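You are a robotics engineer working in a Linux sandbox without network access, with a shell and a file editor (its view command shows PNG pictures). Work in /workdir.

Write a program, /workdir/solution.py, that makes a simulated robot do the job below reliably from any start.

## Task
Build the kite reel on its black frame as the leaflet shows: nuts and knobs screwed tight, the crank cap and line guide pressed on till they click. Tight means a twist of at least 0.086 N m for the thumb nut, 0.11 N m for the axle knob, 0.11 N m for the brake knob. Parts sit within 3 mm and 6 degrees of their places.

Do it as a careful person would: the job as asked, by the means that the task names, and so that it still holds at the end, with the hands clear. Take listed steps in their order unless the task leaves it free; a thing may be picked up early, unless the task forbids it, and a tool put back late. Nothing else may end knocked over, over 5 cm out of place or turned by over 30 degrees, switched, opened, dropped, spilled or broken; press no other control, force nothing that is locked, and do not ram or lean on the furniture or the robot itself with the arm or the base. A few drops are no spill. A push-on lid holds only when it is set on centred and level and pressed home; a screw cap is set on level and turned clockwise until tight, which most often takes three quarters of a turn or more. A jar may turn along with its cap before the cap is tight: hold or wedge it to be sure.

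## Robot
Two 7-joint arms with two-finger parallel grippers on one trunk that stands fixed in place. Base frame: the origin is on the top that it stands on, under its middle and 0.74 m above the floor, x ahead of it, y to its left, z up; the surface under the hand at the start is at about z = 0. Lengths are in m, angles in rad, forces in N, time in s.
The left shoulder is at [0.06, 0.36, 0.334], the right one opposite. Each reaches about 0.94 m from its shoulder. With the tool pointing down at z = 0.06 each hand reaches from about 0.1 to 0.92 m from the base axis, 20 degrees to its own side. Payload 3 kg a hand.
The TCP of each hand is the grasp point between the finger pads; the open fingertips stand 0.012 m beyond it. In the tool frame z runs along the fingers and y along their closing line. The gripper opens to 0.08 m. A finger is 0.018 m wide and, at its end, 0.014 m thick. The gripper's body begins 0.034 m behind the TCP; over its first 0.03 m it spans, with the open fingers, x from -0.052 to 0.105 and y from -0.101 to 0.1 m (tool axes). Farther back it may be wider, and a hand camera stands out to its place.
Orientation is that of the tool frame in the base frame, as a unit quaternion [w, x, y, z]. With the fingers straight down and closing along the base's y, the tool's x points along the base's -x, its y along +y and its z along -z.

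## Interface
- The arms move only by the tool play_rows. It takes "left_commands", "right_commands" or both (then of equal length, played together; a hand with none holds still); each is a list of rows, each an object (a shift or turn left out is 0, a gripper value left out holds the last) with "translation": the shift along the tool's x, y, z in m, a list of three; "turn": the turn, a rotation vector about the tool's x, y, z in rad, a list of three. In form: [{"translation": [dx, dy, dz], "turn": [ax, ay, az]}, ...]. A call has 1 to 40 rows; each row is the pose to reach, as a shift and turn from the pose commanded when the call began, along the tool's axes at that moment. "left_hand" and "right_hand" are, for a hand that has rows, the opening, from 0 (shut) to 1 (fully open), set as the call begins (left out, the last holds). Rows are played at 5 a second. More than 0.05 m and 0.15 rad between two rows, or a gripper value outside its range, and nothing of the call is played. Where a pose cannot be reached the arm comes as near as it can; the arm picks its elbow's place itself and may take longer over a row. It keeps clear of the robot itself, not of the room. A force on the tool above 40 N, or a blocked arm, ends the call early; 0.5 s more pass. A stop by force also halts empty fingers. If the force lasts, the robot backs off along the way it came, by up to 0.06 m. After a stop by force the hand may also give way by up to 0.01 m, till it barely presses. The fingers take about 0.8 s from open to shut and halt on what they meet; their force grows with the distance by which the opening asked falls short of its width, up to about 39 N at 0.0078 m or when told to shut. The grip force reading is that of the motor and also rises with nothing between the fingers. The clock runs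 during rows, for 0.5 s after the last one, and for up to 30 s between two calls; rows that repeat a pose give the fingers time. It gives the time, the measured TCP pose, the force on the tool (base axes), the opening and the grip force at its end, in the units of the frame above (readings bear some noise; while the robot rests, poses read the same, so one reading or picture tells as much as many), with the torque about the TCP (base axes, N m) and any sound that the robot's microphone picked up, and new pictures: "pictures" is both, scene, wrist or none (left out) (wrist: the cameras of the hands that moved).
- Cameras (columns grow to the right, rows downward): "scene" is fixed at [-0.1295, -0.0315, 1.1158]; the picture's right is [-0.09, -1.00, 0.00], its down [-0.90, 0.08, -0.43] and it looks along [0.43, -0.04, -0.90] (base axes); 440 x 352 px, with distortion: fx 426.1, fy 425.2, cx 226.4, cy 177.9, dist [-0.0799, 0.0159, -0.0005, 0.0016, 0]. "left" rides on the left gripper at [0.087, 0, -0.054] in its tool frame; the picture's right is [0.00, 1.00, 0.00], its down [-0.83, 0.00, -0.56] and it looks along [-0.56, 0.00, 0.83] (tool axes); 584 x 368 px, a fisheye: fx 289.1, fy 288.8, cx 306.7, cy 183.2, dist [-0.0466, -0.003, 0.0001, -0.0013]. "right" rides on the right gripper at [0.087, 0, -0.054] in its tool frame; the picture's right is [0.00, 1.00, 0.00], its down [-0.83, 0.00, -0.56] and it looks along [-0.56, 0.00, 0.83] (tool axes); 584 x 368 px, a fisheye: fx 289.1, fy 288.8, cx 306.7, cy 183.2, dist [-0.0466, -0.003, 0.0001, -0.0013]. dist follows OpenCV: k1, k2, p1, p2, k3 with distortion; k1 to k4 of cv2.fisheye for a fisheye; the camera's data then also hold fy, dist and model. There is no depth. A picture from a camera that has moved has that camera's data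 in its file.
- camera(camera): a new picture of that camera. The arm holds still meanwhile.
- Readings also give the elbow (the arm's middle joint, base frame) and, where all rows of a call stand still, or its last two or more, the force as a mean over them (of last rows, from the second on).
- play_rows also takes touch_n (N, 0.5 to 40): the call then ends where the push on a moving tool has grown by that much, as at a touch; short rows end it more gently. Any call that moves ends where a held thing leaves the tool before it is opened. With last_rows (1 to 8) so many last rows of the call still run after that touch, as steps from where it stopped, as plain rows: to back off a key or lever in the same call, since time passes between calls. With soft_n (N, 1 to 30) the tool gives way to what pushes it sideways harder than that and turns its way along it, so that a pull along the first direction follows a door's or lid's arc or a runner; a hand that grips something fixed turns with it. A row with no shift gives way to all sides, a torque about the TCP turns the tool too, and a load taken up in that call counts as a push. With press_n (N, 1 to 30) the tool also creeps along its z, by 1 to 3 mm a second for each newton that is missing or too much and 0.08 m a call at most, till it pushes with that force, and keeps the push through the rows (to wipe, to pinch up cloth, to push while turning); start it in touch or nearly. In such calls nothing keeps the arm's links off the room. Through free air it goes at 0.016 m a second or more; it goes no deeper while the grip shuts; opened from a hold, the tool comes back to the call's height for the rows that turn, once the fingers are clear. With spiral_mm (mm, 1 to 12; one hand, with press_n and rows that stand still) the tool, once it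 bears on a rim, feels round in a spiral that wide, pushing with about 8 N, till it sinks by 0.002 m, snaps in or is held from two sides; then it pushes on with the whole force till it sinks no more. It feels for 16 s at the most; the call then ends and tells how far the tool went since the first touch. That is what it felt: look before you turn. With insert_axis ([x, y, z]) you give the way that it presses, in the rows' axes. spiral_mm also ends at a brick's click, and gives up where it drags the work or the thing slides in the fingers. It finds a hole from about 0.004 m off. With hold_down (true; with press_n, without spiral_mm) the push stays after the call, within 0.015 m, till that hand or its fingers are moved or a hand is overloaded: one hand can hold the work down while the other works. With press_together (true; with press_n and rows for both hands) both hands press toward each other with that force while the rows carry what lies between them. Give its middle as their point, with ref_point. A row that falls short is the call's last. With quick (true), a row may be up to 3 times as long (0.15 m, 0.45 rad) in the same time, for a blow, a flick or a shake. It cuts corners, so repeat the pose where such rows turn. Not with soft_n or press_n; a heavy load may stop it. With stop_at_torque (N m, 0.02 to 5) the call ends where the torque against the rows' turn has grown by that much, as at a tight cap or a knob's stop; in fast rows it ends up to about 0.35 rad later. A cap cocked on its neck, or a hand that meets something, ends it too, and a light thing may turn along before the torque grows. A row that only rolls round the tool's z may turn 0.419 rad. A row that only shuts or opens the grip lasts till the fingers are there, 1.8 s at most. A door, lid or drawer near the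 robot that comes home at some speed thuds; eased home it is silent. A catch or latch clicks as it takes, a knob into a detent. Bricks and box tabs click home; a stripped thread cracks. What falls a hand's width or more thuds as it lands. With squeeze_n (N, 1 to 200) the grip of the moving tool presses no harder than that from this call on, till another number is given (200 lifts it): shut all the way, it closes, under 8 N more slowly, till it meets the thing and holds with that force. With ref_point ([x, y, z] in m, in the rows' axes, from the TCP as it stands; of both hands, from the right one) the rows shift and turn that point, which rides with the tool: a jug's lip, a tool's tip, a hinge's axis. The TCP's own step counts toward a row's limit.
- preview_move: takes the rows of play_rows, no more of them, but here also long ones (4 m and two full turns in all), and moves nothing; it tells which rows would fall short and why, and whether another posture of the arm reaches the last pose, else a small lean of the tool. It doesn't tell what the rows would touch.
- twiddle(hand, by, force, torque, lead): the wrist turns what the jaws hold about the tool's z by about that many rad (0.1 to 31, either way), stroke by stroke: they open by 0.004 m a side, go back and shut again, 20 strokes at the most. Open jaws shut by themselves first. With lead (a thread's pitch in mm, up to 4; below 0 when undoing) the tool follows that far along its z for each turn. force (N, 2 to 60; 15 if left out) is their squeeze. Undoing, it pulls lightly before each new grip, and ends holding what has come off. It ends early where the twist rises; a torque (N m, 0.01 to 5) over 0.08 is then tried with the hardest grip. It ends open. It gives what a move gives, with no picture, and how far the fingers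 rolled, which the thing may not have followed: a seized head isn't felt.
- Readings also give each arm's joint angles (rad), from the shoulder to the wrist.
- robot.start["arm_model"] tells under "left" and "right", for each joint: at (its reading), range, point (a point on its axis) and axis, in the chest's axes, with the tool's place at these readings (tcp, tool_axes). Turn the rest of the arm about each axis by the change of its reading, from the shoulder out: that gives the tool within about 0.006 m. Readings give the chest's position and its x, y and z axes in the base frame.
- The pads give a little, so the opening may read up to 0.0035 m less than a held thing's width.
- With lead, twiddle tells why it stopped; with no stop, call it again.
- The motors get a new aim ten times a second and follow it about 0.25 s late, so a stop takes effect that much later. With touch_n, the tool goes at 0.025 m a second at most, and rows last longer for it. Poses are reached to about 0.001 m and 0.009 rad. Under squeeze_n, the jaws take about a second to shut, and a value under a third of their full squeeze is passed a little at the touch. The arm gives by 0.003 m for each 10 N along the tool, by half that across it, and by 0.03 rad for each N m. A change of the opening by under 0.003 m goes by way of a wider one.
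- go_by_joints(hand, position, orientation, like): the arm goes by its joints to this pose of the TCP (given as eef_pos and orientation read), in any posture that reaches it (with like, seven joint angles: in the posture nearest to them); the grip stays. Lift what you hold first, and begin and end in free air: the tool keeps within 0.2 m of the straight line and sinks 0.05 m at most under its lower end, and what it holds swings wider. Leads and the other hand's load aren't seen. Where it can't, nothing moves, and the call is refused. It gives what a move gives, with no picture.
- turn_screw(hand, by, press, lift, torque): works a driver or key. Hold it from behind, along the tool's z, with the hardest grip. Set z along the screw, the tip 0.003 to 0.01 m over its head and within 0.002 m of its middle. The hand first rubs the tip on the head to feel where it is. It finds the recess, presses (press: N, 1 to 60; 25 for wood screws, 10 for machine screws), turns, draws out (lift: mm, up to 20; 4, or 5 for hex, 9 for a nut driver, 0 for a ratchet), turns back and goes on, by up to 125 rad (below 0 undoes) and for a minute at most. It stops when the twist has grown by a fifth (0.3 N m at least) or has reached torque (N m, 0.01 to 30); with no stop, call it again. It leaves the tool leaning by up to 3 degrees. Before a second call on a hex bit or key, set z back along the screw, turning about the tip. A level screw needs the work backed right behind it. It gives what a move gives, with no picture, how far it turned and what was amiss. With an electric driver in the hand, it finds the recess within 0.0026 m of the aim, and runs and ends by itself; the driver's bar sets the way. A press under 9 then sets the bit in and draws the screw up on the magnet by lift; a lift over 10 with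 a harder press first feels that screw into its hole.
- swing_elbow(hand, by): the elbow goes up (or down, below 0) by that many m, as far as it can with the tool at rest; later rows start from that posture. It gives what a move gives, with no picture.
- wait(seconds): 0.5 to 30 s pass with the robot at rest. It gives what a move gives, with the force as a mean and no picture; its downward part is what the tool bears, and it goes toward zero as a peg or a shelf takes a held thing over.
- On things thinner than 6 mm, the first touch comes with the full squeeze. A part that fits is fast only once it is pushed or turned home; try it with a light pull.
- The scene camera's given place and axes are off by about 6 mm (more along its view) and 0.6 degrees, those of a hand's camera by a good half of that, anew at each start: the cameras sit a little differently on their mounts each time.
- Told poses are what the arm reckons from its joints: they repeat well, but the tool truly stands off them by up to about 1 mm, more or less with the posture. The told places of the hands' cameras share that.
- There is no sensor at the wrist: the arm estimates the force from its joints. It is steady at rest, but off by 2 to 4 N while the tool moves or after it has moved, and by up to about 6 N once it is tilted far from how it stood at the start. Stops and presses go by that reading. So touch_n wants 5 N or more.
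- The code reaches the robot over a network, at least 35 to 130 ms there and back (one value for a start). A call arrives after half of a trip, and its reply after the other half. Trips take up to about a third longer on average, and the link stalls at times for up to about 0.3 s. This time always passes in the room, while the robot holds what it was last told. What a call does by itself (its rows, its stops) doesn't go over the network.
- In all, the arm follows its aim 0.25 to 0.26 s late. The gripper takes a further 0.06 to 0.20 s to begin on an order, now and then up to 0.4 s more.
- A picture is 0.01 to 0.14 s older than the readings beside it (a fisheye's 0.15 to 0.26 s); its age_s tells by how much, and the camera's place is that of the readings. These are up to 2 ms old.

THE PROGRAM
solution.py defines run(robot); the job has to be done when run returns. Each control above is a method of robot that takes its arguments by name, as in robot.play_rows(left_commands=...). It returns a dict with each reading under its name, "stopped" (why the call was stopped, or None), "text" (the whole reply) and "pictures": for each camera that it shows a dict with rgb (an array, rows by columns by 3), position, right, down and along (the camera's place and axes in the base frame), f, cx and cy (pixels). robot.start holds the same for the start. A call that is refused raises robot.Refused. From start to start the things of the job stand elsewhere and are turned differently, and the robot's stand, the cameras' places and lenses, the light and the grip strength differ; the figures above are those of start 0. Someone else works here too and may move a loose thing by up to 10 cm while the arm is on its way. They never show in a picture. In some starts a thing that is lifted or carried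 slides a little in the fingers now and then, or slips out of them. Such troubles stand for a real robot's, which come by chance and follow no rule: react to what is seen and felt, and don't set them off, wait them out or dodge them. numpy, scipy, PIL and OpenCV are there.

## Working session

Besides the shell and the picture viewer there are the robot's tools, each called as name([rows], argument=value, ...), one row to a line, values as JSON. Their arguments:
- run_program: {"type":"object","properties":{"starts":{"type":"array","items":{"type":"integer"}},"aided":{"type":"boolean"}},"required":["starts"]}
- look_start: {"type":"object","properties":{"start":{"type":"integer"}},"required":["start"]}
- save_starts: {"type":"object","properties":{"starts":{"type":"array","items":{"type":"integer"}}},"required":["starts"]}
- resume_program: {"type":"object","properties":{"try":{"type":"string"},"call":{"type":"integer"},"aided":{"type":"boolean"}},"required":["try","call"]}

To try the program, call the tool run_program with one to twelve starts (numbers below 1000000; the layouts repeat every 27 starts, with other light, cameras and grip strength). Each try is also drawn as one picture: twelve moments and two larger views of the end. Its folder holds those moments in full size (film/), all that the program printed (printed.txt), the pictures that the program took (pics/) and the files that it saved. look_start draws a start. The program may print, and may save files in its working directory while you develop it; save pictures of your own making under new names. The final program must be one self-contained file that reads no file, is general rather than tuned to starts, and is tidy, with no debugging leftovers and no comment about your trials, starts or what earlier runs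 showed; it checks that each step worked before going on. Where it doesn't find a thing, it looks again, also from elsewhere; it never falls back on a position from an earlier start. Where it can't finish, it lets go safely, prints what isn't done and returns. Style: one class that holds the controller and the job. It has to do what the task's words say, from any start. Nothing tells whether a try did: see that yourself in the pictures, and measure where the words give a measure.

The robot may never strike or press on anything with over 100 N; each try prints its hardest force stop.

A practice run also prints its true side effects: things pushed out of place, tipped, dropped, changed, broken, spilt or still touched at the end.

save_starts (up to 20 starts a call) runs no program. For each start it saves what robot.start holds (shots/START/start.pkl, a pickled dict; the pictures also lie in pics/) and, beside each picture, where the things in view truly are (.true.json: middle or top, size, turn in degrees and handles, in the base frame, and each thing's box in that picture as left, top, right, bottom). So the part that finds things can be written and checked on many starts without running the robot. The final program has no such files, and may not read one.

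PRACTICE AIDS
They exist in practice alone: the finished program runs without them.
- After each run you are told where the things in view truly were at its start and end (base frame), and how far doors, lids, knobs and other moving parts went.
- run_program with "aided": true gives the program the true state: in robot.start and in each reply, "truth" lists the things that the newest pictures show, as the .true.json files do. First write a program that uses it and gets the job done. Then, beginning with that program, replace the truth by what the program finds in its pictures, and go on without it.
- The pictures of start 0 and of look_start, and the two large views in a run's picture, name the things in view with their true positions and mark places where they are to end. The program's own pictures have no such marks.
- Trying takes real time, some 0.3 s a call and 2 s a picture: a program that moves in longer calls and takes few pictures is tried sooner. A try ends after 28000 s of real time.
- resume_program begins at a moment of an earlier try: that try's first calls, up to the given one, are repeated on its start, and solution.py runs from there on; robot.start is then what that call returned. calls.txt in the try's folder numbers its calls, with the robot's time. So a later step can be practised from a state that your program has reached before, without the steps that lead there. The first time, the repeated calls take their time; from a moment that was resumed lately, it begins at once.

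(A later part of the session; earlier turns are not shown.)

```bash
cd /workdir; cat src/a_head.py src/b_shapes.py src/c_robot.py src/c_job.py src/d_geom.py
```

```text
"""Builds the kite reel on its frame with two arms, guided by the two hand cameras.

The hands survey the table, calibrate their cameras on the frame and then fit the parts in the
leaflet's order. Every part is found again just before it is gripped, measured in the fingers,
and checked by touch and by sight once it is in place. Lengths are in m and angles in rad.
"""
from itertools import islice, permutations, product
from types import SimpleNamespace

import cv2
import numpy as np
from scipy.spatial import cKDTree
from scipy.spatial.transform import Rotation

SIDE = {"left": 1.0, "right": -1.0}
OTHER = {"left": "right", "right": "left"}
UP = np.array([0.0, 0.0, 1.0])

# Shapes are lists of upright solids (x, y, a, b, bottom, top), given in mm: a box with half
# sides a and b, or a cylinder of radius a where b is 0. A negative a marks an opening or a
# ring on a top face.
STUD_RADIUS, CRANK_RADIUS = 0.041, 0.058
STUD_ANGLES = np.radians([60.0, 180.0, 300.0])
STUDS = [(1000 * STUD_RADIUS * np.cos(a), 1000 * STUD_RADIUS * np.sin(a)) for a in STUD_ANGLES]
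SHAPES = {name: np.array(solids) / 1000 for name, solids in {
    "jig": [(0, -47, 31.7, 172, 0, 6.6), (0, 110.4, 11.8, 3.5, 6.6, 18.4)]
    + [(x, y, 3.6, 0, 6.6, 7) for x in (-24.1, 24.1) for y in (-210.4, 116.3)]
    + [(x, y, 4.4, 15.1, 6.6, 18.4) for x in (-20.1, 20.1) for y in (-75, 80.25)],
    "bar": [(0, -47, 14, 153, 6, 20), (0, -148, 12, 52, 6, 31)],
    "axle": [(0, 0, 4, 0, 20, 78.3), (0, 0, 3, 0, 78.3, 89.4)],
    "brake post": [(0, -86.2, 8, 0, 20, 65.4), (0, -86.2, 3, 0, 65.4, 76.8)],
    "socket": [(0, 92.2, 9.5, 7.5, 20, 32.4), (0, 92.2, -6.3, -4.3, 31, 31)],
    "stand": [(0, 0, 19, 19, 0, 18)],
    "leaflet": [(2 + z * 0.45, 0, 4, 212, 0, z + 8) for z in range(0, 270, 10)],
    "spacer": [(0, 0, 11, 0, 0, 10), (0, 0, -4.5, 0, 10, 10)],
    "bearing": [(0, 0, 11, 0, 0, 7), (0, 0, -8.7, 0, 7, 7), (0, 0, -7.1, 0, 7, 7)],
    "studded flange": [(0, 0, 70, 0, 0, 4), (0, 0, 17, 0, 4, 20), (0, 0, -11.5, 0, 20, 20)]
    + [(x, y, 2.5, 0, 4, 44) for x, y in STUDS],
    "spool": [(0, 0, 58, 0, 0, 26), (0, 0, -45, 0, 26, 26)],
    "crank flange": [(0, 0, 70, 0, 0, 4), (0, 0, 17, 0, 4, 16), (0, 0, -11.5, 0, 16, 16),
                     (1000 * CRANK_RADIUS, 0, 3, 0, 4, 46)]
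    + [(x, y, -3, 0, 4, 4) for x, y in STUDS],
    "thumb nut": [(0, 0, 9.5, 0, 0, 17)],
    "axle knob": [(0, 0, 15, 0, 0, 20)],
    "crank grip": [(0, 0, 10, 0, 0, 34), (0, 0, -3.8, 0, 34, 34)],
    "crank cap": [(0, 0, 8, 0, 0, 12)],
    "brake knob": [(0, 0, 20, 0, 0, 3), (0, 0, 13, 0, 3, 22)],
    "line guide": [(0, 0, 11, 6, 10, 40), (0, 0, 6, 4, 0, 10)],
}.items()}


# The arm: offsets from joint to joint, and balls (x, y, z, radius) that cover each link.
SHOULDER = np.array([0.06, 0.36, 0.334])
LINKS = np.array([[0, 0, 0], [0, 0, 0], [0, 0, 0.316], [0.0825, 0, 0], [-0.0825, 0, 0.384],
                  [0, 0, 0], [-0.088, 0, 0]])
TOOL_LENGTH = 0.207
LINK_BALLS = {link: np.array(balls) / 1000 for link, balls in {
    1: [(0, 55, 0, 65), (0, -55, 0, 65), (0, 0, 90, 62), (0, 0, 160, 60), (0, 0, 230, 60)],
    3: [(0, 55, 0, 58), (0, -55, 0, 58)],
    4: [(0, 0, -310, 60), (0, 0, -250, 60), (0, 30, -200, 55), (0, 75, -150, 35),
        (0, 80, -100, 35), (0, 80, -50, 40), (0, 65, 0, 55)],
    5: [(0, 0, 0, 50)],
    6: [(0, 0, -250, 48), (0, 0, -200, 48), (0, 0, -140, 48), (0, 60, -125, 30), (0, -60, -125, 30),
        (0, -70, -65, 36), (0, -35, -67, 38), (-12, 0, -67, 42), (0, 35, -67, 38), (0, 70, -65, 36),
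        (87, 0, -56, 21), (55, 0, -75, 12), (0, 30, -10, 24), (0, -30, -10, 24)],
}.items()}
RADII = np.concatenate([balls[:, 3] for balls in LINK_BALLS.values()])
UPPER_ARM, FOREARM, WRIST, GRIPPER, FINGERS = 0, 5, 14, 20, 27
TRUNK = np.array(
    [(x, side * (360 + y), z, radius) for side in (1, -1) for x, y, z, radius in (
        (60, 0, 30, 75), (60, 0, 90, 70), (60, 0, 150, 62), (60, 0, 210, 62), (60, 0, 270, 65),
        (-20, 35, 20, 65), (-20, -35, 20, 65), (-20, 0, 70, 65))]
    + [(0, 0, 30, 55), (0, 0, 80, 55), (40, 0, 110, 35)]
    + [(-20 - z / 20, 0, z, 30) for z in range(150, 1000, 50)]) / 1000
PARKED = np.array([-1.1, -0.3, 0.0, 2.2, 0.0, 1.24, -0.3])
FINGERTIP, FULL_OPENING, ARM_MARGIN = 0.012, 0.08, 0.045
CAMERA_PITCH, LENS_CIRCLE, EDGE_TRUST = -0.5982, 1.0, 1.0
TRAVEL_HEIGHT = 0.17
STATIONS = ((0.3, 0.65), (0.42, 0.45), (0.38, 0.2), (0.28, 0.05), (0.3, -0.2))

def rot(axis, angle):
    """Rotation matrices about the x (0), y (1) or z (2) axis."""
    angle = np.asarray(angle, float)
    i, j = (axis + 1) % 3, (axis + 2) % 3
    matrix = np.zeros(angle.shape + (3, 3))
    matrix[..., axis, axis] = 1
    matrix[..., i, i] = matrix[..., j, j] = np.cos(angle)
    matrix[..., j, i], matrix[..., i, j] = np.sin(angle), -np.sin(angle)
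    return matrix


def wrap(angle, period=2 * np.pi):
    return (angle + period / 2) % period - period / 2


def heading(yaw):
    return np.array([np.cos(yaw), np.sin(yaw), 0.0])


def tool_axes(yaw, lean=0.0):
    """The tool pointing down with its camera looking along yaw; lean swings the tips that way."""
    return rot(2, yaw) @ rot(1, -lean) @ np.diag([-1.0, 1.0, -1.0])


def make_pose(position, yaw=0.0):
    """A pose is (x, y, z, yaw, tilt about x, tilt about y)."""
    return np.r_[position, yaw, 0.0, 0.0]


def pose_axes(pose):
    return rot(0, pose[..., 4]) @ rot(1, pose[..., 5]) @ rot(2, pose[..., 3])


def pose_grid(pose, shift, step, turn=0.0, turn_step=1.0):
    """Poses on a grid round this one, which is the middle entry."""
    shifts = np.arange(-round(shift / step), round(shift / step) + 1) * step
    turns = np.arange(-round(turn / turn_step), round(turn / turn_step) + 1) * turn_step
    grid = np.meshgrid(shifts, shifts, 0.0, turns, 0.0, 0.0, indexing="ij")
    return pose + np.stack(grid, -1).reshape(-1, 6)


def grown(solids, margin):
    solids = solids[solids[:, 2] > 0]
    return solids + margin * np.c_[np.zeros((len(solids), 2)), np.ones(len(solids)),
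                                   solids[:, 3] > 0, -np.ones(len(solids)), np.ones(len(solids))]


def moved(solids, x=0.0, y=0.0, z=0.0):
    return solids + [x, y, 0, 0, z, z]


def hand_solids(opening):
    """The gripper as boxes in the tool's frame: fingertips, finger roots, body, fitting, camera."""
    gap = opening / 2
    fingers = [(0, side * (gap + middle), width, thickness, back, front) for side in (-1, 1)
               for middle, width, thickness, back, front in
               ((0.007, 0.009, 0.007, -0.012, 0.012), (0.014, 0.0105, 0.012, -0.034, -0.012))]
    return np.array(fingers + [(0, 0, 0.024, 0.1, -0.1, -0.034), (0, 0, 0.033, 0.103, -0.1, -0.05),
                               (-0.04, 0, 0.012, 0.018, -0.085, -0.046),
                               (0.087, 0, 0.018, 0.014, -0.075, -0.036)])


def edges_of(solids, eye):
    """Points and tangents along the rings, and along the solids' outlines as seen from the eye."""
    points, tangents = [], []

    def line(start, end):
        start, end = np.array(start), np.array(end)
        count = int(np.clip(np.linalg.norm(end - start) / 0.00151, 2, 30))
        points.append(start + (np.arange(count)[:, None] + 0.5) / count * (end - start))
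        tangents.append(np.tile((end - start) / np.linalg.norm(end - start), (count, 1)))

    def arc(x, y, z, radius, first, last):
        count = 2 + int(np.clip(radius / 0.0012, 2, 20) * (last - first))
        angles = first + (np.arange(count) + 0.5) / count * (last - first)
        points.append(np.c_[x + radius * np.cos(angles), y + radius * np.sin(angles), 0 * angles + z])
        tangents.append(np.c_[-np.sin(angles), np.cos(angles), 0 * angles])

    for x, y, a, b, bottom, top in solids:
        if b:
            corners = [(x - a, y - b), (x + a, y - b), (x + a, y + b), (x - a, y + b)]
            facing = [eye[0] < x - a, eye[1] < y - b, eye[0] > x + a, eye[1] > y + b]
            for k, corner in enumerate(corners):
                z = bottom if facing[k] else top
                line((*corners[k - 1], z), (*corner, z))
                if a > 0 and facing[k] != facing[(k + 1) % 4]:
                    line((*corner, bottom), (*corner, top))
        elif a < 0:
            arc(x, y, top, -a, 0.0, 2 * np.pi)
        else:
            towards = np.arctan2(eye[1] - y, eye[0] - x)
            half = np.arccos(min(1.0, a / (np.hypot(eye[0] - x, eye[1] - y) + 1e-9)))
            arc(x, y, bottom, a, towards - half, towards + half)
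            arc(x, y, top, a, towards + half, towards - half + 2 * np.pi)
            for angle in (towards - half, towards + half):
                flank = x + a * np.cos(angle), y + a * np.sin(angle)
                line((*flank, bottom), (*flank, top))
    return np.vstack(points), np.vstack(tangents)


def hidden(points, eye, solids):
    """Which points have one of the solids between them and the eye."""
    x, y, a, b, bottom, top = grown(solids, -0.0002).T
    start = points[..., None, :] - np.c_[x, y, (bottom + top) / 2]
    way = (eye - points)[..., None, :] + 1e-12
    half = np.c_[a, np.where(b > 0, b, a), (top - bottom) / 2]
    first, second = (-half - start) / way, (half - start) / way
    enter, leave = np.minimum(first, second).max(-1), np.maximum(first, second).min(-1)
    length = (way[..., :2] ** 2).sum(-1)
    nearest = -(start[..., :2] * way[..., :2]).sum(-1) / length
    miss = ((start[..., :2] + nearest[..., None] * way[..., :2]) ** 2).sum(-1)
    chord = np.sqrt(np.maximum(a * a - miss, 0) / length)
    enter = np.where(b > 0, enter, np.maximum(enter, nearest - chord))
    leave = np.where(b > 0, leave, np.minimum(leave, nearest + chord))
    return (np.maximum(enter, 0) < np.minimum(leave, 1)).any(-1)
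```

```bash
cd /workdir; cat src/e_kin.py src/k_class.py src/m_motion.py
```

```text
def top_points(solids, step=0.004):
    """Points that cover the top faces of the solids."""
    points = []
    for x, y, a, b, _, top in solids[solids[:, 2] > 0]:
        across, along = np.meshgrid(*(np.linspace(-1, 1, int(2 * half / step) + 3)
                                      for half in (a, b or a)))
        shrink = 1.0 if b else np.maximum(1.0, np.hypot(across, along))
        points.append(np.c_[(x + a * across / shrink).ravel(),
                            (y + (b or a) * along / shrink).ravel(), np.full(across.size, top)])
    return np.vstack(points)


def joint_frames(hand, joints):
    """The place and axes of each joint's frame; the last one is the tool's."""
    joints = np.asarray(joints, float)
    place = np.broadcast_to(SHOULDER * [1, SIDE[hand], 1], joints.shape[:-1] + (3,))
    axes, frames = np.eye(3), []
    for k in range(7):
        place = place + axes @ LINKS[k]
        axes = axes @ (rot(1, joints[..., k]) if k % 2 else rot(2, -SIDE[hand] * joints[..., k]))
        frames.append((place, axes))
    return frames[:6] + [(place + TOOL_LENGTH * axes[..., 2], axes)]


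def arm_balls(hand, joints):
    frames = joint_frames(hand, joints)
    return np.concatenate([frames[k][0][..., None, :] + balls[:, :3] @ frames[k][1].swapaxes(-1, -2)
                           for k, balls in LINK_BALLS.items()], -2)


def ball_gap(centres, radii, other_centres, other_radii):
    distances = np.linalg.norm(centres[..., :, None, :] - other_centres[..., None, :, :], axis=-1)
    return (distances - radii[:, None] - other_radii).min((-1, -2))


def postures(hand, position, axes, rolls):
    """Closed-form inverse kinematics: four postures for each angle of the last joint."""
    sense = -SIDE[hand]
    rolls = np.repeat(rolls, 4)
    wrist_way, shoulder_way = np.resize([1, 1, -1, -1], len(rolls)), np.resize([1, -1], len(rolls))
    flange = axes @ rot(2, -sense * rolls)
    wrist = position - TOOL_LENGTH * axes[:, 2] - flange @ LINKS[6]
    reach = SHOULDER * [1, SIDE[hand], 1] - wrist
    upper, fore = LINKS[2] + LINKS[3], LINKS[4]
    lengths = np.linalg.norm(upper), np.linalg.norm(fore)
    with np.errstate(invalid="ignore"):
        elbow = (np.arccos(((reach ** 2).sum(1) - upper @ upper - fore @ fore) / 2 / np.prod(lengths))
                 + np.arctan2(upper[0], upper[2]) - np.arctan2(fore[0], fore[2]))
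        from_elbow = -rot(1, -elbow) @ upper - fore
        from_flange = np.einsum("nij,ni->nj", flange, reach)
        bend = (wrist_way * np.arccos(from_elbow[:, 2] / np.hypot(*from_flange[:, ::2].T))
                - np.arctan2(from_flange[:, 0], from_flange[:, 2]))
    bend = wrap(bend - 1.3) + 1.3
    from_wrist = np.einsum("nij,nj->ni", rot(1, bend), from_flange)
    twist = wrap(np.arctan2(from_elbow[:, 1], from_elbow[:, 0])
                 - np.arctan2(from_wrist[:, 1], from_wrist[:, 0]))
    arm = flange @ rot(1, -bend) @ rot(2, -twist) @ rot(1, -elbow)
    return np.c_[sense * np.arctan2(shoulder_way * arm[:, 1, 2], shoulder_way * arm[:, 0, 2]),
                 shoulder_way * np.arccos(np.clip(arm[:, 2, 2], -1, 1)),
                 sense * np.arctan2(shoulder_way * arm[:, 2, 1], -shoulder_way * arm[:, 2, 0]),
                 elbow, sense * twist, bend, rolls]


CAMERA_AXES = rot(1, CAMERA_PITCH) @ rot(2, np.pi / 2)
TOPS = {kind: top_points(solids, 0.008 if kind == "leaflet" else 0.004)
        for kind, solids in SHAPES.items()}


class ReelBuilder:
    """The robot's controller and the job of building the reel."""

    def __init__(self, robot):
        self.robot, self.reading = robot, robot.start
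        self.limits = np.array(robot.start["arm_model"]["left"]["range"])
        self.aim = {hand: (self.tcp(hand), self.tool(hand)) for hand in SIDE}
        self.mount = {hand: np.zeros(6) for hand in SIDE}
        self.held = {hand: None for hand in SIDE}
        self.fixtures, self.parts, self.frame = [], [], {}

    # ---------------------------------------------------------------- readings and plain moves

    def call(self, control, **arguments):
        self.reading = getattr(self.robot, control)(**arguments)
        return self.reading

    def tcp(self, hand):
        return np.array(self.reading[hand + "_eef_pos"])

    def tool(self, hand):
        return Rotation.from_quat(np.roll(self.reading[hand + "_orientation"], -1)).as_matrix()

    def joints(self, hand):
        return np.array(self.reading[hand + "_joint angles"])

    def width(self, hand):
        return self.reading[hand + "_grip_width"]

    def took_aim(self, hand, position=None, axes=None):
        """Notes the commanded pose, from which rows count; after a stop it is the measured one."""
        if position is None or np.linalg.norm(position - self.tcp(hand)) > 0.015:
            position, axes = self.tcp(hand), self.tool(hand)
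        self.aim[hand] = position, axes

    def move(self, hand, position, axes=None, step=0.04, rest=0, **options):
        """Moves the tool along a straight line; tells whether it went the whole way."""
        start, frame = self.aim[hand]
        axes = frame if axes is None else axes
        shift, turn = (position - start) @ frame, Rotation.from_matrix(frame.T @ axes).as_rotvec()
        count = min(40 - rest, 1 + int(max(np.linalg.norm(shift) / step, np.linalg.norm(turn) / 0.1)))
        rows = [{"translation": (shift * share).tolist(), "turn": (turn * share).tolist()}
                for share in np.minimum(np.arange(1, count + rest + 1) / count, 1)]
        reply = self.call("play_rows", **{hand + "_commands": rows}, **options)
        self.took_aim(hand, None if reply["stopped"] or "press_n" in options else position, axes)
        return not reply["stopped"]

    def shift(self, hand, by, **options):
        return self.move(hand, self.aim[hand][0] + by, **options)

    def set_opening(self, hand, opening):
        share = float(np.clip(opening / FULL_OPENING, 0, 1))
        self.shift(hand, np.zeros(3), rest=2, **{hand + "_hand": share})

    def settle(self, hand, position, axes):
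        """Nudges the tool until the measured pose is this one; joint friction leaves it short."""
        for _ in range(7):
            miss = position - self.tcp(hand)
            turn = Rotation.from_matrix(axes @ self.tool(hand).T).as_rotvec()
            if np.abs(miss / [1, 1, 2.5]).max() < 0.00026 and np.abs(turn).max() < 0.007:
                return
            self.move(hand, self.aim[hand][0] + 0.6 * miss,
                      Rotation.from_rotvec(0.5 * turn).as_matrix() @ self.aim[hand][1])

    # ---------------------------------------------------------------- planning the way

    def obstacles(self, without=None):
        """Points on top of everything that stands on the table."""
        things = [thing for thing in self.fixtures + self.parts
                  if thing is not without and thing.state != "held"]
        return np.vstack([np.array([[0.0, 0.0, -1.0]])] + [
            thing.pose[:3] + TOPS[thing.kind] @ pose_axes(thing.pose).T for thing in things])

    @staticmethod
    def hand_gap(position, axes, opening, points):
        """The least distance between the points and the gripper on its way down to this pose."""
        local = (points - position) @ axes
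        local = local[(np.abs(local[:, :2]) < 0.13).all(1) & (local[:, 2] < 0.04)][:, None]
        x, y, a, b, _, front = hand_solids(opening).T
        outside = np.stack([np.abs(local[..., 0] - x) - a, np.abs(local[..., 1] - y) - b,
                            local[..., 2] - front], -1)
        gaps = np.linalg.norm(np.maximum(outside, 0), axis=-1) + np.minimum(outside.max(-1), 0)
        return gaps.min(initial=0.025)

    def robot_gap(self, hand, joints):
        """The arm's least distance from the trunk, the other arm and itself."""
        balls = arm_balls(hand, joints)[..., :FINGERS, :]
        other = OTHER[hand]
        centres = np.vstack([TRUNK[:, :3], arm_balls(other, self.joints(other))])
        radii, sizes = RADII[:FINGERS], np.r_[TRUNK[:, 3], RADII + ARM_MARGIN]
        return np.min([
            ball_gap(balls[..., FOREARM:, :], radii[FOREARM:], centres, sizes),
            ball_gap(balls[..., WRIST:, :], radii[WRIST:], balls[..., :FOREARM, :], radii[:FOREARM]),
            ball_gap(balls[..., GRIPPER:, :], radii[GRIPPER:], balls[..., FOREARM:WRIST - 1, :],
                     radii[FOREARM:WRIST - 1])], axis=0)

    def posture(self, hand, position, axes, room, roll_room=0.15):
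        """The plainest posture above this pose from which the tool can come straight down to it.

        Returns the joint angles and their cost, or None if no posture is clear all the way.
        """
        rolls = np.arange(*self.limits[6], 0.05)
        joints = np.array([postures(hand, np.r_[position[:2], z], axes, rolls)
                           for z in np.linspace(max(position[2], TRAVEL_HEIGHT), position[2], 4)])
        margins = np.minimum(joints - self.limits[:, 0], self.limits[:, 1] - joints)
        margins = np.nan_to_num(margins - np.r_[np.full(6, 0.04), roll_room], nan=-1.0)
        either_shoulder = margins.reshape(4, -1, 2, 7).max(2).min(0).repeat(2, 0)
        margins = np.minimum(margins[0], either_shoulder)
        usable = (margins > 0).all(1) & (np.ptp(joints[..., 4], axis=0) < 1.5)
        if not usable.any():
            return None
        costs = (np.abs(joints[0][:, [2, 4]]).sum(1) + 4 * np.maximum(0.2 - margins, 0).sum(1))[usable]
        order = np.argsort(costs)
        order = np.r_[order[:8], order[8::4]]
        joints, costs = joints[:, usable][:, order], costs[order]
        table_gaps = room.query(arm_balls(hand, joints[-1])[:, :GRIPPER])[0] - RADII[:GRIPPER]
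        gaps = np.minimum(self.robot_gap(hand, joints).min(0), table_gaps.min(1) - 0.01)
        costs = np.where(gaps > 0.003, costs + 30 * np.maximum(0.03 - gaps, 0), np.inf)
        return (joints[0, costs.argmin()], costs.min()) if np.isfinite(costs.min()) else None

    def way_gap(self, hand, start, end, room):
        """The least clearance of the arm and its load on a straight way in joint space."""
        joints = np.linspace(start, end, 2 + int(np.abs(end - start).max() / 0.07))
        balls = arm_balls(hand, joints)
        gaps = [self.robot_gap(hand, joints).min(), (room.query(balls)[0] - RADII).min(),
                (balls[..., 2] - RADII).min() - 0.06]
        if held := self.held[hand]:
            place, axes = joint_frames(hand, joints)[6]
            rims = edges_of(SHAPES[held.part.kind], UP)[0][::12] @ held.axes.T + held.offset
            rims = place[:, None] + rims @ axes.swapaxes(-1, -2)
            gaps += [room.query(rims)[0].min(),
                     ball_gap(rims, np.zeros(rims.shape[1]), TRUNK[:, :3], TRUNK[:, 3]).min()]
        return min(gaps)

    def clear_ways(self, hand, start, goal):
        """Clear ways between two postures as lists of stops, the shortest first."""
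        room = cKDTree(self.obstacles())
        wanted = min(0.025, *(self.way_gap(hand, end, end, room) - 0.004 for end in (start, goal)))
        if self.way_gap(hand, start, goal, room) >= wanted:
            yield [start, goal]
        stations = [found[0] for (x, y), z in product(STATIONS, (0.2, 0.34)) if (found := self.posture(
            hand, np.array([x, y * SIDE[hand], z]), tool_axes(0.0), room))]
        ways = [np.array([start, *stops, goal]) for count in (1, 2)
                for stops in permutations(stations, count)]
        ways.sort(key=lambda way: np.linalg.norm(np.diff(way[:, :6], axis=0), axis=1).sum())
        for way in ways[:80]:
            way[:, 6] = np.linspace(start[6], goal[6], len(way))
            if all(self.way_gap(hand, a, b, room) >= wanted for a, b in zip(way, way[1:])):
                yield way

    def go_to_joints(self, hand, goal, tries=3):
        """Goes to a posture on a checked way, in stages short enough for the arm to keep to it."""
        start = self.joints(hand)
        for way in islice(self.clear_ways(hand, start, goal), tries):
            stages = [np.linspace(a, b, 2 + int(np.abs(b - a)[:6].max() / 1.2))[1:]
                      for a, b in zip(way, way[1:])]
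            try:
                for joints in np.vstack(stages):
                    place, axes = joint_frames(hand, joints)[6]
                    reply = self.call(
                        "go_by_joints", hand=hand, position=place.tolist(), like=joints.tolist(),
                        orientation=np.roll(Rotation.from_matrix(axes).as_quat(), 1).tolist())
                    self.took_aim(hand, None if reply["stopped"] else place, axes)
                    if reply["stopped"]:
                        return False
                return True
            except self.robot.Refused:
                if np.abs(self.joints(hand) - start).max() > 0.05:
                    return self.go_to_joints(hand, goal, tries - 1)
        return False

    def rise(self, hand, height):
        if self.aim[hand][0][2] < height - 0.002:
            self.shift(hand, UP * (height - self.aim[hand][0][2]))

    def park(self, hand):
        if np.abs(self.joints(hand) - PARKED).max() > 0.05:
            self.rise(hand, TRAVEL_HEIGHT)
            if not self.go_to_joints(hand, PARKED):
                raise RuntimeError(f"the {hand} arm finds no way to its rest")

    def travel(self, hand, position, axes, roll_room=0.15):
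        """Takes the tool over the things on the table to above this pose, and down to it."""
        self.park(OTHER[hand])
        found = self.posture(hand, position, axes, cKDTree(self.obstacles()), roll_room)
        if not found:
            return False
        self.rise(hand, TRAVEL_HEIGHT)
        return (self.go_to_joints(hand, found[0])
                and (position[2] >= TRAVEL_HEIGHT or self.move(hand, position, axes)))
```

```bash
cd /workdir; cat src/v_vision.py dev/proxy.py dev/exp1.py
```

```text
    # ---------------------------------------------------------------- cameras

    def make_view(self, hand, picture):
        """Bundles a hand camera's picture with its lens, its told place and the tool's pose."""
        axes = np.array([picture["right"], picture["down"], picture["along"]], float).T
        axes = Rotation.from_matrix(axes).as_matrix()
        return SimpleNamespace(
            hand=hand, axes=axes, place=np.array(picture["position"], float),
            focus=np.array([picture["f"], picture["fy"]]),
            middle=np.array([picture["cx"], picture["cy"]]), dist=np.array(picture["dist"]),
            image=cv2.GaussianBlur(picture["rgb"].astype(np.float32), (0, 0), 0.6),
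            tcp=self.tcp(hand), tool=axes @ CAMERA_AXES.T, opening=self.width(hand),
            held=self.held[hand], colours=None)

    def eye(self, view, mount=None):
        """The camera's true place and axes: the told ones, corrected by the calibration."""
        mount = self.mount[view.hand] if mount is None else mount
        return (view.place + view.axes @ mount[:3],
                view.axes @ Rotation.from_rotvec(mount[3:]).as_matrix())

    def project(self, view, points, mount=None):
        place, axes = self.eye(view, mount)
        local = (points - place) @ axes
        across = np.hypot(local[..., 0], local[..., 1]) + 1e-12
        angle = np.arctan2(across, local[..., 2])
        bent = angle * np.polyval(np.r_[view.dist[::-1], 1.0], np.minimum(angle, 1.4) ** 2)
        return local[..., :2] * (bent / across)[..., None] * view.focus + view.middle

    def on_plane(self, view, pixels, height):
        """Where the rays of these pixels meet the level plane at that height."""
        flat = (np.asarray(pixels, float) - view.middle) / view.focus
        bent = np.linalg.norm(flat, axis=-1) + 1e-12
        angle = bent
        for _ in range(8):
            angle = bent / np.polyval(np.r_[view.dist[::-1], 1.0], angle ** 2)
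        place, axes = self.eye(view)
        rays = np.concatenate([flat * (np.sin(angle) / bent)[..., None],
                               np.cos(angle)[..., None]], -1) @ axes.T
        return place + rays * ((height - place[2]) / np.minimum(rays[..., 2], -1e-3))[..., None]

    def in_sight(self, view, points, past_load=True):
        """Which points lie in the picture, hidden neither by the hand nor by what it holds."""
        pixels = self.project(view, points)
        rows, columns = view.image.shape[:2]
        seen = ((pixels > 3) & (pixels < [columns - 4, rows - 4])).all(-1)
        seen &= np.linalg.norm((pixels - view.middle) / view.focus, axis=-1) < LENS_CIRCLE
        place = self.eye(view)[0]
        gripper = hand_solids(view.opening)[:-1] + [0, 0, 0.001, 0.001, 0, 0.001]
        seen &= ~hidden((points - view.tcp) @ view.tool, (place - view.tcp) @ view.tool, gripper)
        if view.held and past_load:
            origin, axes = view.tcp + view.tool @ view.held.offset, view.tool @ view.held.axes
            seen &= ~hidden((points - origin) @ axes, (place - origin) @ axes,
                            grown(SHAPES[view.held.part.kind], 0.002))
        return seen

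    # ---------------------------------------------------------------- fitting shapes to edges

    def outline(self, view, solids, pose, cover=(), past_load=True):
        """The points and tangents of the solids' edges that this view can see."""
        axes = pose_axes(pose)
        place = (self.eye(view)[0] - pose[:3]) @ axes
        points, tangents = edges_of(solids, place)
        seen = ~hidden(points, place, np.vstack([solids, *cover]))
        seen &= self.in_sight(view, pose[:3] + points @ axes.T, past_load)
        return points[seen], tangents[seen]

    def profiles(self, view, points, tangents, poses, steps):
        """Edge strength across each outline point, at these steps in pixels, for each pose."""
        axes = np.swapaxes(pose_axes(poses), -1, -2)
        world = poses[..., None, :3] + points @ axes
        pixels = self.project(view, world)
        along = self.project(view, world + 1e-4 * tangents @ axes) - pixels
        normals = along[..., ::-1] * [1, -1] / (np.linalg.norm(along, axis=-1)[..., None] + 1e-12)
        spots = (pixels[..., None, :] + normals[..., None, :] * steps[:, None]).astype(np.float32)
        spots = spots.reshape((len(poses), -1, 2) if poses.ndim > 1 else (-1, len(steps), 2))
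        colours = cv2.remap(view.image, spots, None, cv2.INTER_CUBIC, None, cv2.BORDER_REPLICATE)
        colours = colours.reshape(pixels.shape[:-1] + (len(steps), 3))
        change = (colours[..., 2:, :] - colours[..., :-2, :]) / (steps[2] - steps[0])
        grey = change.mean(-1)
        strength = np.sqrt(grey ** 2 + 2 * ((change - grey[..., None]) ** 2).sum(-1))
        return pixels, normals, strength / (colours.mean((-1, -2))[..., None] + 40)

    def best_pose(self, view, solids, poses, cover=(), past_load=True):
        """Of several poses, the one whose outline lies best on the picture's edges."""
        middle = poses[len(poses) // 2]
        points, tangents = self.outline(view, solids, middle, cover, past_load)
        if len(points) < 8:
            return middle, 0.0
        thin = slice(None, None, 1 + len(points) // 250)
        strength = self.profiles(view, points[thin], tangents[thin], poses,
                                 np.array([-1.0, 0.0, 1.0]))[2][..., 0]
        scores = (strength / (strength + 0.06)).mean(-1)
        return poses[scores.argmax()], scores.max()

    def match(self, view, solids, pose, reach, cover=(), past_load=True):
        """Pairs each outline point with the strongest edge within reach pixels of it."""
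        points, tangents = self.outline(view, solids, pose, cover, past_load)
        if len(points) < 4:
            return None
        steps = np.arange(-reach - 1, reach + 1.01, 0.5)
        pixels, normals, strength = self.profiles(view, points, tangents, pose, steps)
        before, here, after = strength[:, :-2], strength[:, 1:-1], strength[:, 2:]
        steps = steps[2:-2]
        peaks = here * (here >= before) * (here > after)
        rows = np.arange(len(points))
        best = rows, (peaks * np.exp(-0.5 * (steps / reach) ** 2)).argmax(1)
        curve = np.minimum(before[best] - 2 * here[best] + after[best], -1e-9)
        shift = steps[best[1]] + 0.25 * np.clip((before[best] - after[best]) / curve, -1, 1)
        return SimpleNamespace(view=view, points=points, normals=normals,
                               pixels=pixels + normals * shift[:, None],
                               weights=peaks[best] ** 2 / (peaks[best] ** 2 + 0.04 ** 2))

    def solve(self, matches, pose, prior, spread, scale, mount_spread=(0.0,) * 6):
        """Robust least squares for a pose, and for the camera's mount where that is left free.

        Returns the pose, the mount and the share of the outline that lies on an edge.
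        """
        hand = matches[0].view.hand
        state, prior = np.r_[pose, self.mount[hand]], np.r_[prior, np.zeros(6)]
        spread = np.r_[spread, mount_spread]
        free = np.flatnonzero(spread)
        strengths = np.concatenate([m.weights for m in matches])

        def misses(x):
            axes = pose_axes(x[:6])
            return np.concatenate([
                ((self.project(m.view, x[:3] + m.points @ axes.T,
                               x[6:] if m.view.hand == hand else None) - m.pixels)
                 * m.normals).sum(1) for m in matches])

        miss = misses(state)
        slopes = np.array([(misses(state + 1e-5 * np.eye(12)[k]) - miss) / 1e-5 for k in free]).T
        for softness in (3.0, 1.5, 1.0, 1.0):
            weights = EDGE_TRUST * strengths / (1 + (miss / (scale * softness)) ** 2) ** 2
            stiffness = slopes.T @ (slopes * weights[:, None]) + np.diag(spread[free] ** -2.0)
            pull = slopes.T @ (weights * miss) + (state - prior)[free] / spread[free] ** 2
            state[free] -= np.linalg.solve(stiffness, pull)
            miss = misses(state)
        return state[:6], state[6:], float(np.mean(strengths * (np.abs(miss) < 0.9)))

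    def fit(self, views, solids, pose, spread, cover=(), reach=3.0, past_load=True):
        """Refines the pose of the solids on the edges in these views; also gives the fit's worth."""
        prior, worth = pose.copy(), 0.0
        for reach, scale in ((reach, reach / 2), (2.0, 0.9), (1.5, 0.6)):
            matches = [m for view in views
                       if (m := self.match(view, solids, pose, reach, cover, past_load))]
            if not matches:
                return prior, 0.0
            pose, _, worth = self.solve(matches, pose, prior, spread, scale)
        return pose, worth

import pickle, sys, os
np.set_printoptions(precision=2, suppress=True, linewidth=170)
LOG = open('log.txt', 'w')
def log(*a):
    print(*a, file=LOG, flush=True)
class Proxy:
    def __init__(s, robot, first=0):
        s._r = robot; s.start = robot.start; s.Refused = robot.Refused; s.n = first; s.f = open('replies.pkl', 'wb'); s.truth = {}
        pickle.dump((first, 'start', {}, robot.start), s.f)
    def __getattr__(s, name):
        def go(**k):
            try:
                r = getattr(s._r, name)(**k)
            except s.Refused as e:
                log('   REFUSED', name, str(e)[:300]); pickle.dump((s.n, name, k, 'refused'), s.f); raise
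            s.n += 1
            pickle.dump((s.n, name, k, r), s.f); s.f.flush()
            h = k.get('hand') or k.get('camera') or ('left' if 'left_commands' in k else 'right')
            extra = [l for l in r['text'].splitlines() if not l.startswith(('left_', 'right_', 'chest', 'time', 'truth', 'Picture', 'picture')) and 'joints allow' not in l]
            if name != 'wait' and name != 'camera' and (r.get('stopped') or name == 'twiddle' or extra or 'press_n' in k or 'touch_n' in k):
                log(f'   #{s.n}', name, {a: b for a, b in k.items() if 'commands' not in a and a not in ('position', 'like', 'orientation')}, np.array(r[h + '_eef_pos']) * 1000, 'F', r[h + '_ft_force'], 'T', r[h + '_ft_torque'], 'w', r[h + '_grip_width'], ' | '.join(extra).replace("; the commanded pose now lies on the row's line, as far along as the tool got", '').replace('the force on the tool changed by as much as was asked', 'TOUCH')[:420])
            return r
        return go
RESUME = '/workdir/runs/016_start0/state5.pkl'
STOP = 6
GRIPS = {"spacer": (.022, .002), "studded flange": (.034, .013), "bearing": (.022, .003), "spool": (.013, .015), "crank flange": (.034, .006),
         "thumb nut": (.019, .006), "axle knob": (.030, .007), "crank grip": (.020, .018), "crank cap": (.016, .003), "brake knob": (.026, .007), "line guide": (.022, .024)}
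NAMES = {'reel spacer': 'spacer', 'line spool': 'spool', 'ball bearing': 'bearing'}
FRAME = np.vstack([SHAPES[k] for k in ('jig', 'axle', 'brake post', 'socket')])
def height(kind): return SHAPES[kind][:, 5].max()
class Dev(ReelBuilder):
    def look(self, hand, tag=''):
        self.call('wait', seconds=0.5)
        r = self.robot.camera(camera=hand); self.truth = r.get('truth', [])
        self.tags[self.robot.n] = tag
        return self.make_view(hand, r['pictures'][hand])
    def thing(self, kind, pose, state='loose'): return SimpleNamespace(kind=kind, pose=pose, state=state)
    def setup(self):
        T = pickle.load(open('/workdir/dev/truth0.pkl', 'rb'))
        for t in T:
            k = NAMES.get(t['name'], t['name']); c = np.array(t['centre']) * [1, 1, 0]
            if k == 'reel frame':
                self.A = c + [0, .047, 0]
                self.fixtures += [self.thing(n, make_pose(self.A), 'fixed') for n in ('jig', 'bar', 'axle', 'brake post', 'socket')] + [self.thing('stand', make_pose(self.A + [-.1, .106, 0]), 'fixed')]
            elif k == 'leaflet': self.fixtures.append(self.thing(k, make_pose(c - [.097, 0, 0], np.radians(t['yaw'] + 90)), 'fixed'))
            else:
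                p = self.thing(k, make_pose(c, np.radians(t['yaw']) + (np.pi / 2 if k == 'line guide' else 0))); self.parts.append(p)
        for h in SIDE: self.rise(h, .33)
        for h in sorted(SIDE, key=lambda h: -SIDE[h] * self.tcp(h)[1]): self.park(h)
        for h, s in SIDE.items():
            views = []
            for d, yaw, l in [((0, 0, .19), 0, 0), ((0.02, 0, .125), 0, 0), ((0, 0, .125), -s * np.pi / 2, 0), ((0, 0, .15), np.pi, 0), ((0, 0, .125), s * np.pi / 2, 0), ((0.01, 0, .14), 0, -.4)]:
                assert self.travel(h, self.A + d, tool_axes(yaw, l)); views.append(self.look(h, 'cal'))
            pose = make_pose(self.A); M = []; cover = [SHAPES['bar']]
            for v in views:
                p, _ = self.best_pose(v, FRAME, pose_grid(pose, .014, .001), cover)
                p, w = self.fit([v], FRAME, p, [.01, .01, .004, .02, .01, .01], cover, 4.)
                M.append(self.match(v, FRAME, p, 1.5, cover))
            sp = [.02, .02, .0005, .05, .002, .002]; ms = [.005] * 3 + [.01] * 3; prior = pose.copy()
            for sc in (8, 3, 1): pose, self.mount[h], w = self.solve(M, pose, prior, sp, sc, ms)
            for k in range(3):
                M = [self.match(v, FRAME, pose, 1.5, cover) for v in views]
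                pose, self.mount[h], w = self.solve(M, pose, prior, sp, .6, ms)
            self.frame[h] = pose; log(h, (pose - prior) * 1000, self.mount[h] * 1000, w)
    def pick(self, part):
        k = part.kind; h = 'left' if part.pose[1] > self.A[1] + .05 and k != 'spool' else 'right'; w, tips = GRIPS[k]; S = SHAPES[k]; H = height(k)
        rnd = k not in ('studded flange', 'crank flange', 'line guide')
        self.park(OTHER[h]); self.set_opening(h, .08)
        views = []
        for yaw in (SIDE[h] * -np.pi / 2, 0):
            if self.travel(h, part.pose[:3] + UP * (H + .06) + np.array([.05, -.04, .03]) * (k == 'spool'), tool_axes(yaw + np.pi * (k == 'spool'))): views.append(self.look(h, k))
        pose = part.pose
        if 'flange' in k:
            G = np.tile(pose, (181, 1)); G[:, 3] += np.radians(np.arange(-90, 91) * 2)
            sc = [self.best_pose(views[-1], S[2:], g[None], [S[:2]])[1] for g in G]; pose = G[np.argmax(sc)]; log('yaw vs truth', np.degrees(pose[3] - part.pose[3]))
        pose, worth = self.fit(views, S, pose, [.003, .003, .0005, 0 if rnd else .1, 0, 0], reach=4.); log(k, h, 'fit', (pose - part.pose) * 1000, round(worth, 2)); part.pose = pose
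        op = w + .014; pts = self.obstacles(part); room = cKDTree(self.obstacles()); best = None
        yaws = np.arange(-12, 12) * np.pi / 12 if rnd else pose[3] + {'studded flange': np.arange(6) * np.pi / 3, 'crank flange': np.arange(2) * np.pi, 'line guide': np.array([.5, 1.5]) * np.pi}[k]
        for lean, yaw in product((0, -.2, -.35, .3), yaws):
            if best and lean and not best[4]: break
            R = tool_axes(yaw, lean); side = R[:, 1] * .0515 * (k == 'spool'); p = pose[:3] * [1, 1, 0] + UP * (tips + FINGERTIP) + side
            if lean: p = pose[:3] * [1, 1, 0] + UP * (.001 + .009 * abs(np.sin(lean))) - R[:, 2] * FINGERTIP; side = (p - pose[:3]) * [1, 1, 0]
            gap = self.hand_gap(p, R, op, pts); f = self.posture(h, p, R, room)
            if f and gap > .003:
                sc = min(gap, .012) * 100 - f[1] - .1 * abs(wrap(yaw))
                if best is None or sc > best[0]: best = sc, p, R, side, lean
        _, p, R, side, lean = best; log('  grasp lean', lean)
        self.set_opening(h, op)
        assert self.travel(h, np.r_[p[:2], H + .03], R); views.append(self.look(h, k))
        pose, worth = self.fit(views[-1:], S, pose, [.002, .002, .0003, 0 if rnd else .1, 0, 0]); p = np.r_[pose[:2] + side[:2], p[2]]
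        self.settle(h, np.r_[p[:2], H + .03], R)
        self.shift(h, UP * (p[2] - self.tcp(h)[2]), step=.02, touch_n=10)
        views.append(self.look(h, k))
        pose, worth = self.fit(views[-2:], S, pose, [.002, .002, .001, 0 if rnd else .1, 0, 0]); log('  at grasp', (pose[:3] - self.tcp(h)) @ self.tool(h) * 1000, round(worth, 2), 'tcp z', self.tcp(h)[2])
        self.set_opening(h, 0); log('  width', self.width(h), self.reading[h + '_finger_force'], self.reading[h + '_ft_force'])
        T = views[-1].tool
        self.held[h] = SimpleNamespace(part=part, offset=(pose[:3] - self.tcp(h)) @ T, axes=T.T @ pose_axes(pose)); part.state = 'held'
        self.shift(h, UP * .02, step=.005); self.shift(h, UP * (TRAVEL_HEIGHT - self.tcp(h)[2]), step=.02)
        if self.width(h) < w / 2:
            log('  LOST'); self.held[h] = None; part.state = 'loose'; self.shift(h, np.zeros(3)); return self.pick(part)
        self.inhand(h)
        if lean:
            spot = np.array([.42, -.32, 0]); assert self.travel(h, spot + UP * .01 - R @ self.held[h].offset, R); self.down(h, -.003, 6)
            self.set_opening(h, op); part.pose = make_pose(spot); part.state = 'loose'; self.held[h] = None; self.rise(h, .1); return self.pick(part)
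        return h
    def heldpose(self, h, v):
        H = self.held[h]; R = v.tool @ H.axes; e = Rotation.from_matrix(R).as_euler('XYZ')
        return np.r_[v.tcp + v.tool @ H.offset, e[2], e[0], e[1]]
    def inhand(self, h):
        v = self.look(h, 'held'); H = self.held[h]; k = H.part.kind; p0 = self.heldpose(h, v)
        p, w = self.fit([v], SHAPES[k], p0, [.001, .001, .0002, .02 if k in ('studded flange', 'crank flange') else 0, .001, .001], past_load=False)
        H.offset = (p[:3] - v.tcp) @ v.tool; H.axes = v.tool.T @ pose_axes(p); log('  in hand', H.offset * 1000, (p - p0) * 1000, round(w, 2), 'F', self.reading[h + '_ft_force'])
        return v
    def over(self, h, xy, z, yaw, roll_room=.15):
        R = tool_axes(yaw); H = self.held[h]
        assert self.travel(h, np.r_[xy[:2], z + .01] - R @ H.offset, R, roll_room)
        self.inhand(h)
        p = np.r_[xy[:2], z] - R @ H.offset
        self.move(h, p, R); self.settle(h, p, R); log('  settled', (self.tcp(h) - p) * 1000)
    def foot(self, h): return (self.tcp(h) + self.tool(h) @ self.held[h].offset)[2]
    def down(self, h, z, n=8):
        self.shift(h, UP * (z - self.foot(h)), step=.003, touch_n=n, rest=2); log('  down to', z, 'foot', round(self.foot(h) * 1000, 1))
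    def sink(self, h, z):
        for a in range(3):
            self.down(h, z - .002, 6)
            if self.foot(h) < z + .002: return
            self.shift(h, np.zeros(3), rest=1, press_n=10, spiral_mm=2 + a); log('  spiral foot', round(self.foot(h) * 1000, 1))
            if self.foot(h) < z + .002: return
    def release(self, h, pose):
        H = self.held[h]; self.set_opening(h, GRIPS[H.part.kind][0] + .008); H.part.state = 'fitted'; H.part.pose = pose; self.held[h] = None
        self.shift(h, UP * .04); self.set_opening(h, .08); self.after(h, H.part.kind)
    def after(self, h, k):
        self.look(h, 'after ' + k); self.rise(h, TRAVEL_HEIGHT); self.look(h, 'after ' + k)
        for t in self.truth:
            if NAMES.get(t['name'], t['name']) in (k, 'reel frame') and np.hypot(*(np.array(t['centre']) - self.A)[:2]) < .12 and t['centre'][2] > .02: log('  TRUTH', t['name'], t['centre'], t['foot_top_z'], t['yaw'], t['tilt'])
    def reelyaw(self, h):
        P = [p for p in self.parts if p.state == 'fitted' and 'flange' in p.kind]; P.sort(key=lambda p: p.pose[2]); top = P[-1]
        assert self.travel(h, self.frame[h][:3] + UP * .16, tool_axes(0)); v = self.look(h, 'reel')
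        S = moved(SHAPES['studded flange'][3:], z=.03); cover = [moved(SHAPES[p.kind], z=p.pose[2]) for p in self.parts if p.state == 'fitted' and p.kind in ('crank flange', 'studded flange')]
        if top.kind == 'crank flange': S = np.vstack([S, moved(SHAPES['crank flange'][3:4], z=.06)])
        p = make_pose(self.frame[h][:3] * [1, 1, 0], self.yaw); p, _ = self.best_pose(v, S, pose_grid(p, 0, 1, .2, .01), cover)
        p, w = self.fit([v], S, p, [.0005, .0005, .0005, .05, 0, 0], cover); log('  reel yaw', np.degrees([self.yaw, p[3]]), (p[:3] - self.frame[h][:3]) * 1000, round(w, 2)); self.yaw = p[3]
    def step(self, k, i):
        part = [p for p in self.parts if p.kind == k and p.state == 'loose'][0]
        h = 'left' if part.pose[1] > self.A[1] + .05 and k != 'spool' else 'right'
        if k in ('crank flange', 'thumb nut', 'crank grip', 'crank cap'): self.reelyaw(h)
        h = self.pick(part); A = self.frame[h][:3] * [1, 1, 0]; H = self.held[h]
        room = cKDTree(self.obstacles())
        def choose(xy, z, yaws):
            c = [(f[1] + .1 * abs(wrap(y)), y) for y in yaws if (f := self.posture(h, np.r_[xy[:2], z] - tool_axes(y) @ H.offset, tool_axes(y), room))]
            return min(c)[1]
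        rel = np.arctan2(*(tool_axes(0) @ H.axes)[[1, 0], 0])
        if k == 'spacer': self.over(h, A, .093, 0); self.sink(h, .044); self.release(h, make_pose(A + UP * .02))
        if k == 'studded flange':
            self.yaw = np.pi; self.over(h, A, .093, choose(A, .1, np.pi - rel + np.arange(3) * 2 * np.pi / 3)); self.sink(h, .031); self.release(h, make_pose(A + UP * .03, self.yaw))
        if k == 'bearing':
            z = .043 if i < 4 else .069; self.over(h, A, .093, 0); self.sink(h, z + .003); self.release(h, make_pose(A + UP * z))
        if k == 'spool': self.over(h, A, .093, 0); self.sink(h, .034); self.release(h, make_pose(A + UP * .034))
        if k == 'crank flange':
            self.over(h, A, .093, self.yaw - rel); self.sink(h, .06); self.release(h, make_pose(A + UP * .06, self.yaw))
        if k in ('thumb nut', 'axle knob', 'brake knob'):
            a = self.yaw + STUD_ANGLES[(i - 6) % 3]
            xy, top, seat, yaws, lead = {'thumb nut': (A + STUD_RADIUS * heading(a), .074, .064, [a + np.pi / 4, a + np.pi * 5 / 4], .8), 'axle knob': (A, .09, .078, [0, .7], 1.), 'brake knob': (A + [0, -.0862, 0], .078, .066, [0, .7], 1.)}[k]
            self.over(h, xy, top + .004, choose(xy, .1, yaws)); self.down(h, seat, 6); self.look(h, 'on thread')
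            for by in (1.4, 3, 31, 31, 31):
                y0 = self.joints(h)[6]; r = self.call('twiddle', hand=h, by=by, lead=lead, torque=.15); self.took_aim(h); log('  q7', y0, self.joints(h)[6], 'foot', round(self.foot(h) * 1000, 1))
                if r['stopped'] or 'twist' in r['text']: break
            self.release(h, make_pose(xy + UP * seat))
        if k in ('crank grip', 'crank cap'):
            xy = A + CRANK_RADIUS * heading(self.yaw); self.over(h, xy, .11, choose(xy, .1, [self.yaw, self.yaw + np.pi]))
            if k == 'crank grip': self.sink(h, .064); self.release(h, make_pose(xy + UP * .064))
            else:
                for n in (6, 12, 20, 30): 
                    self.down(h, .094, n)
                    if 'click' in self.reading['text']: break
                self.release(h, make_pose(xy + UP * .098))
        if k == 'line guide':
            xy = A + [0, .0922, 0]; self.over(h, xy, .037, -np.pi / 2)
            for n in (6, 12, 20, 30):
                self.down(h, .014, n)
                if 'click' in self.reading['text']: break
            self.release(h, make_pose(xy + UP * .02))
ORDER = ['spacer', 'studded flange', 'bearing', 'spool', 'crank flange', 'bearing', 'thumb nut', 'thumb nut', 'thumb nut', 'axle knob', 'crank grip', 'crank cap', 'brake knob', 'line guide']
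def run(robot):
    b = Dev(Proxy(robot)); b.tags = {}; first = 0
    if RESUME:
        first, n, d = pickle.load(open(RESUME, 'rb')); b.__dict__.update(d); b.robot.n = n
    else: b.setup()
    try:
        for i, k in enumerate(ORDER):
            if i < first or i > STOP: continue
            pickle.dump((i, b.robot.n, {a: v for a, v in b.__dict__.items() if a not in ('robot', 'reading')}), open(f'state{i}.pkl', 'wb'))
            log('== step', i, k, 'call', b.robot.n, 't', b.reading['time']); b.step(k, i)
        for h in SIDE: b.park(h)
    finally:
        pickle.dump(b.tags, open('tags.pkl', 'wb'))
```

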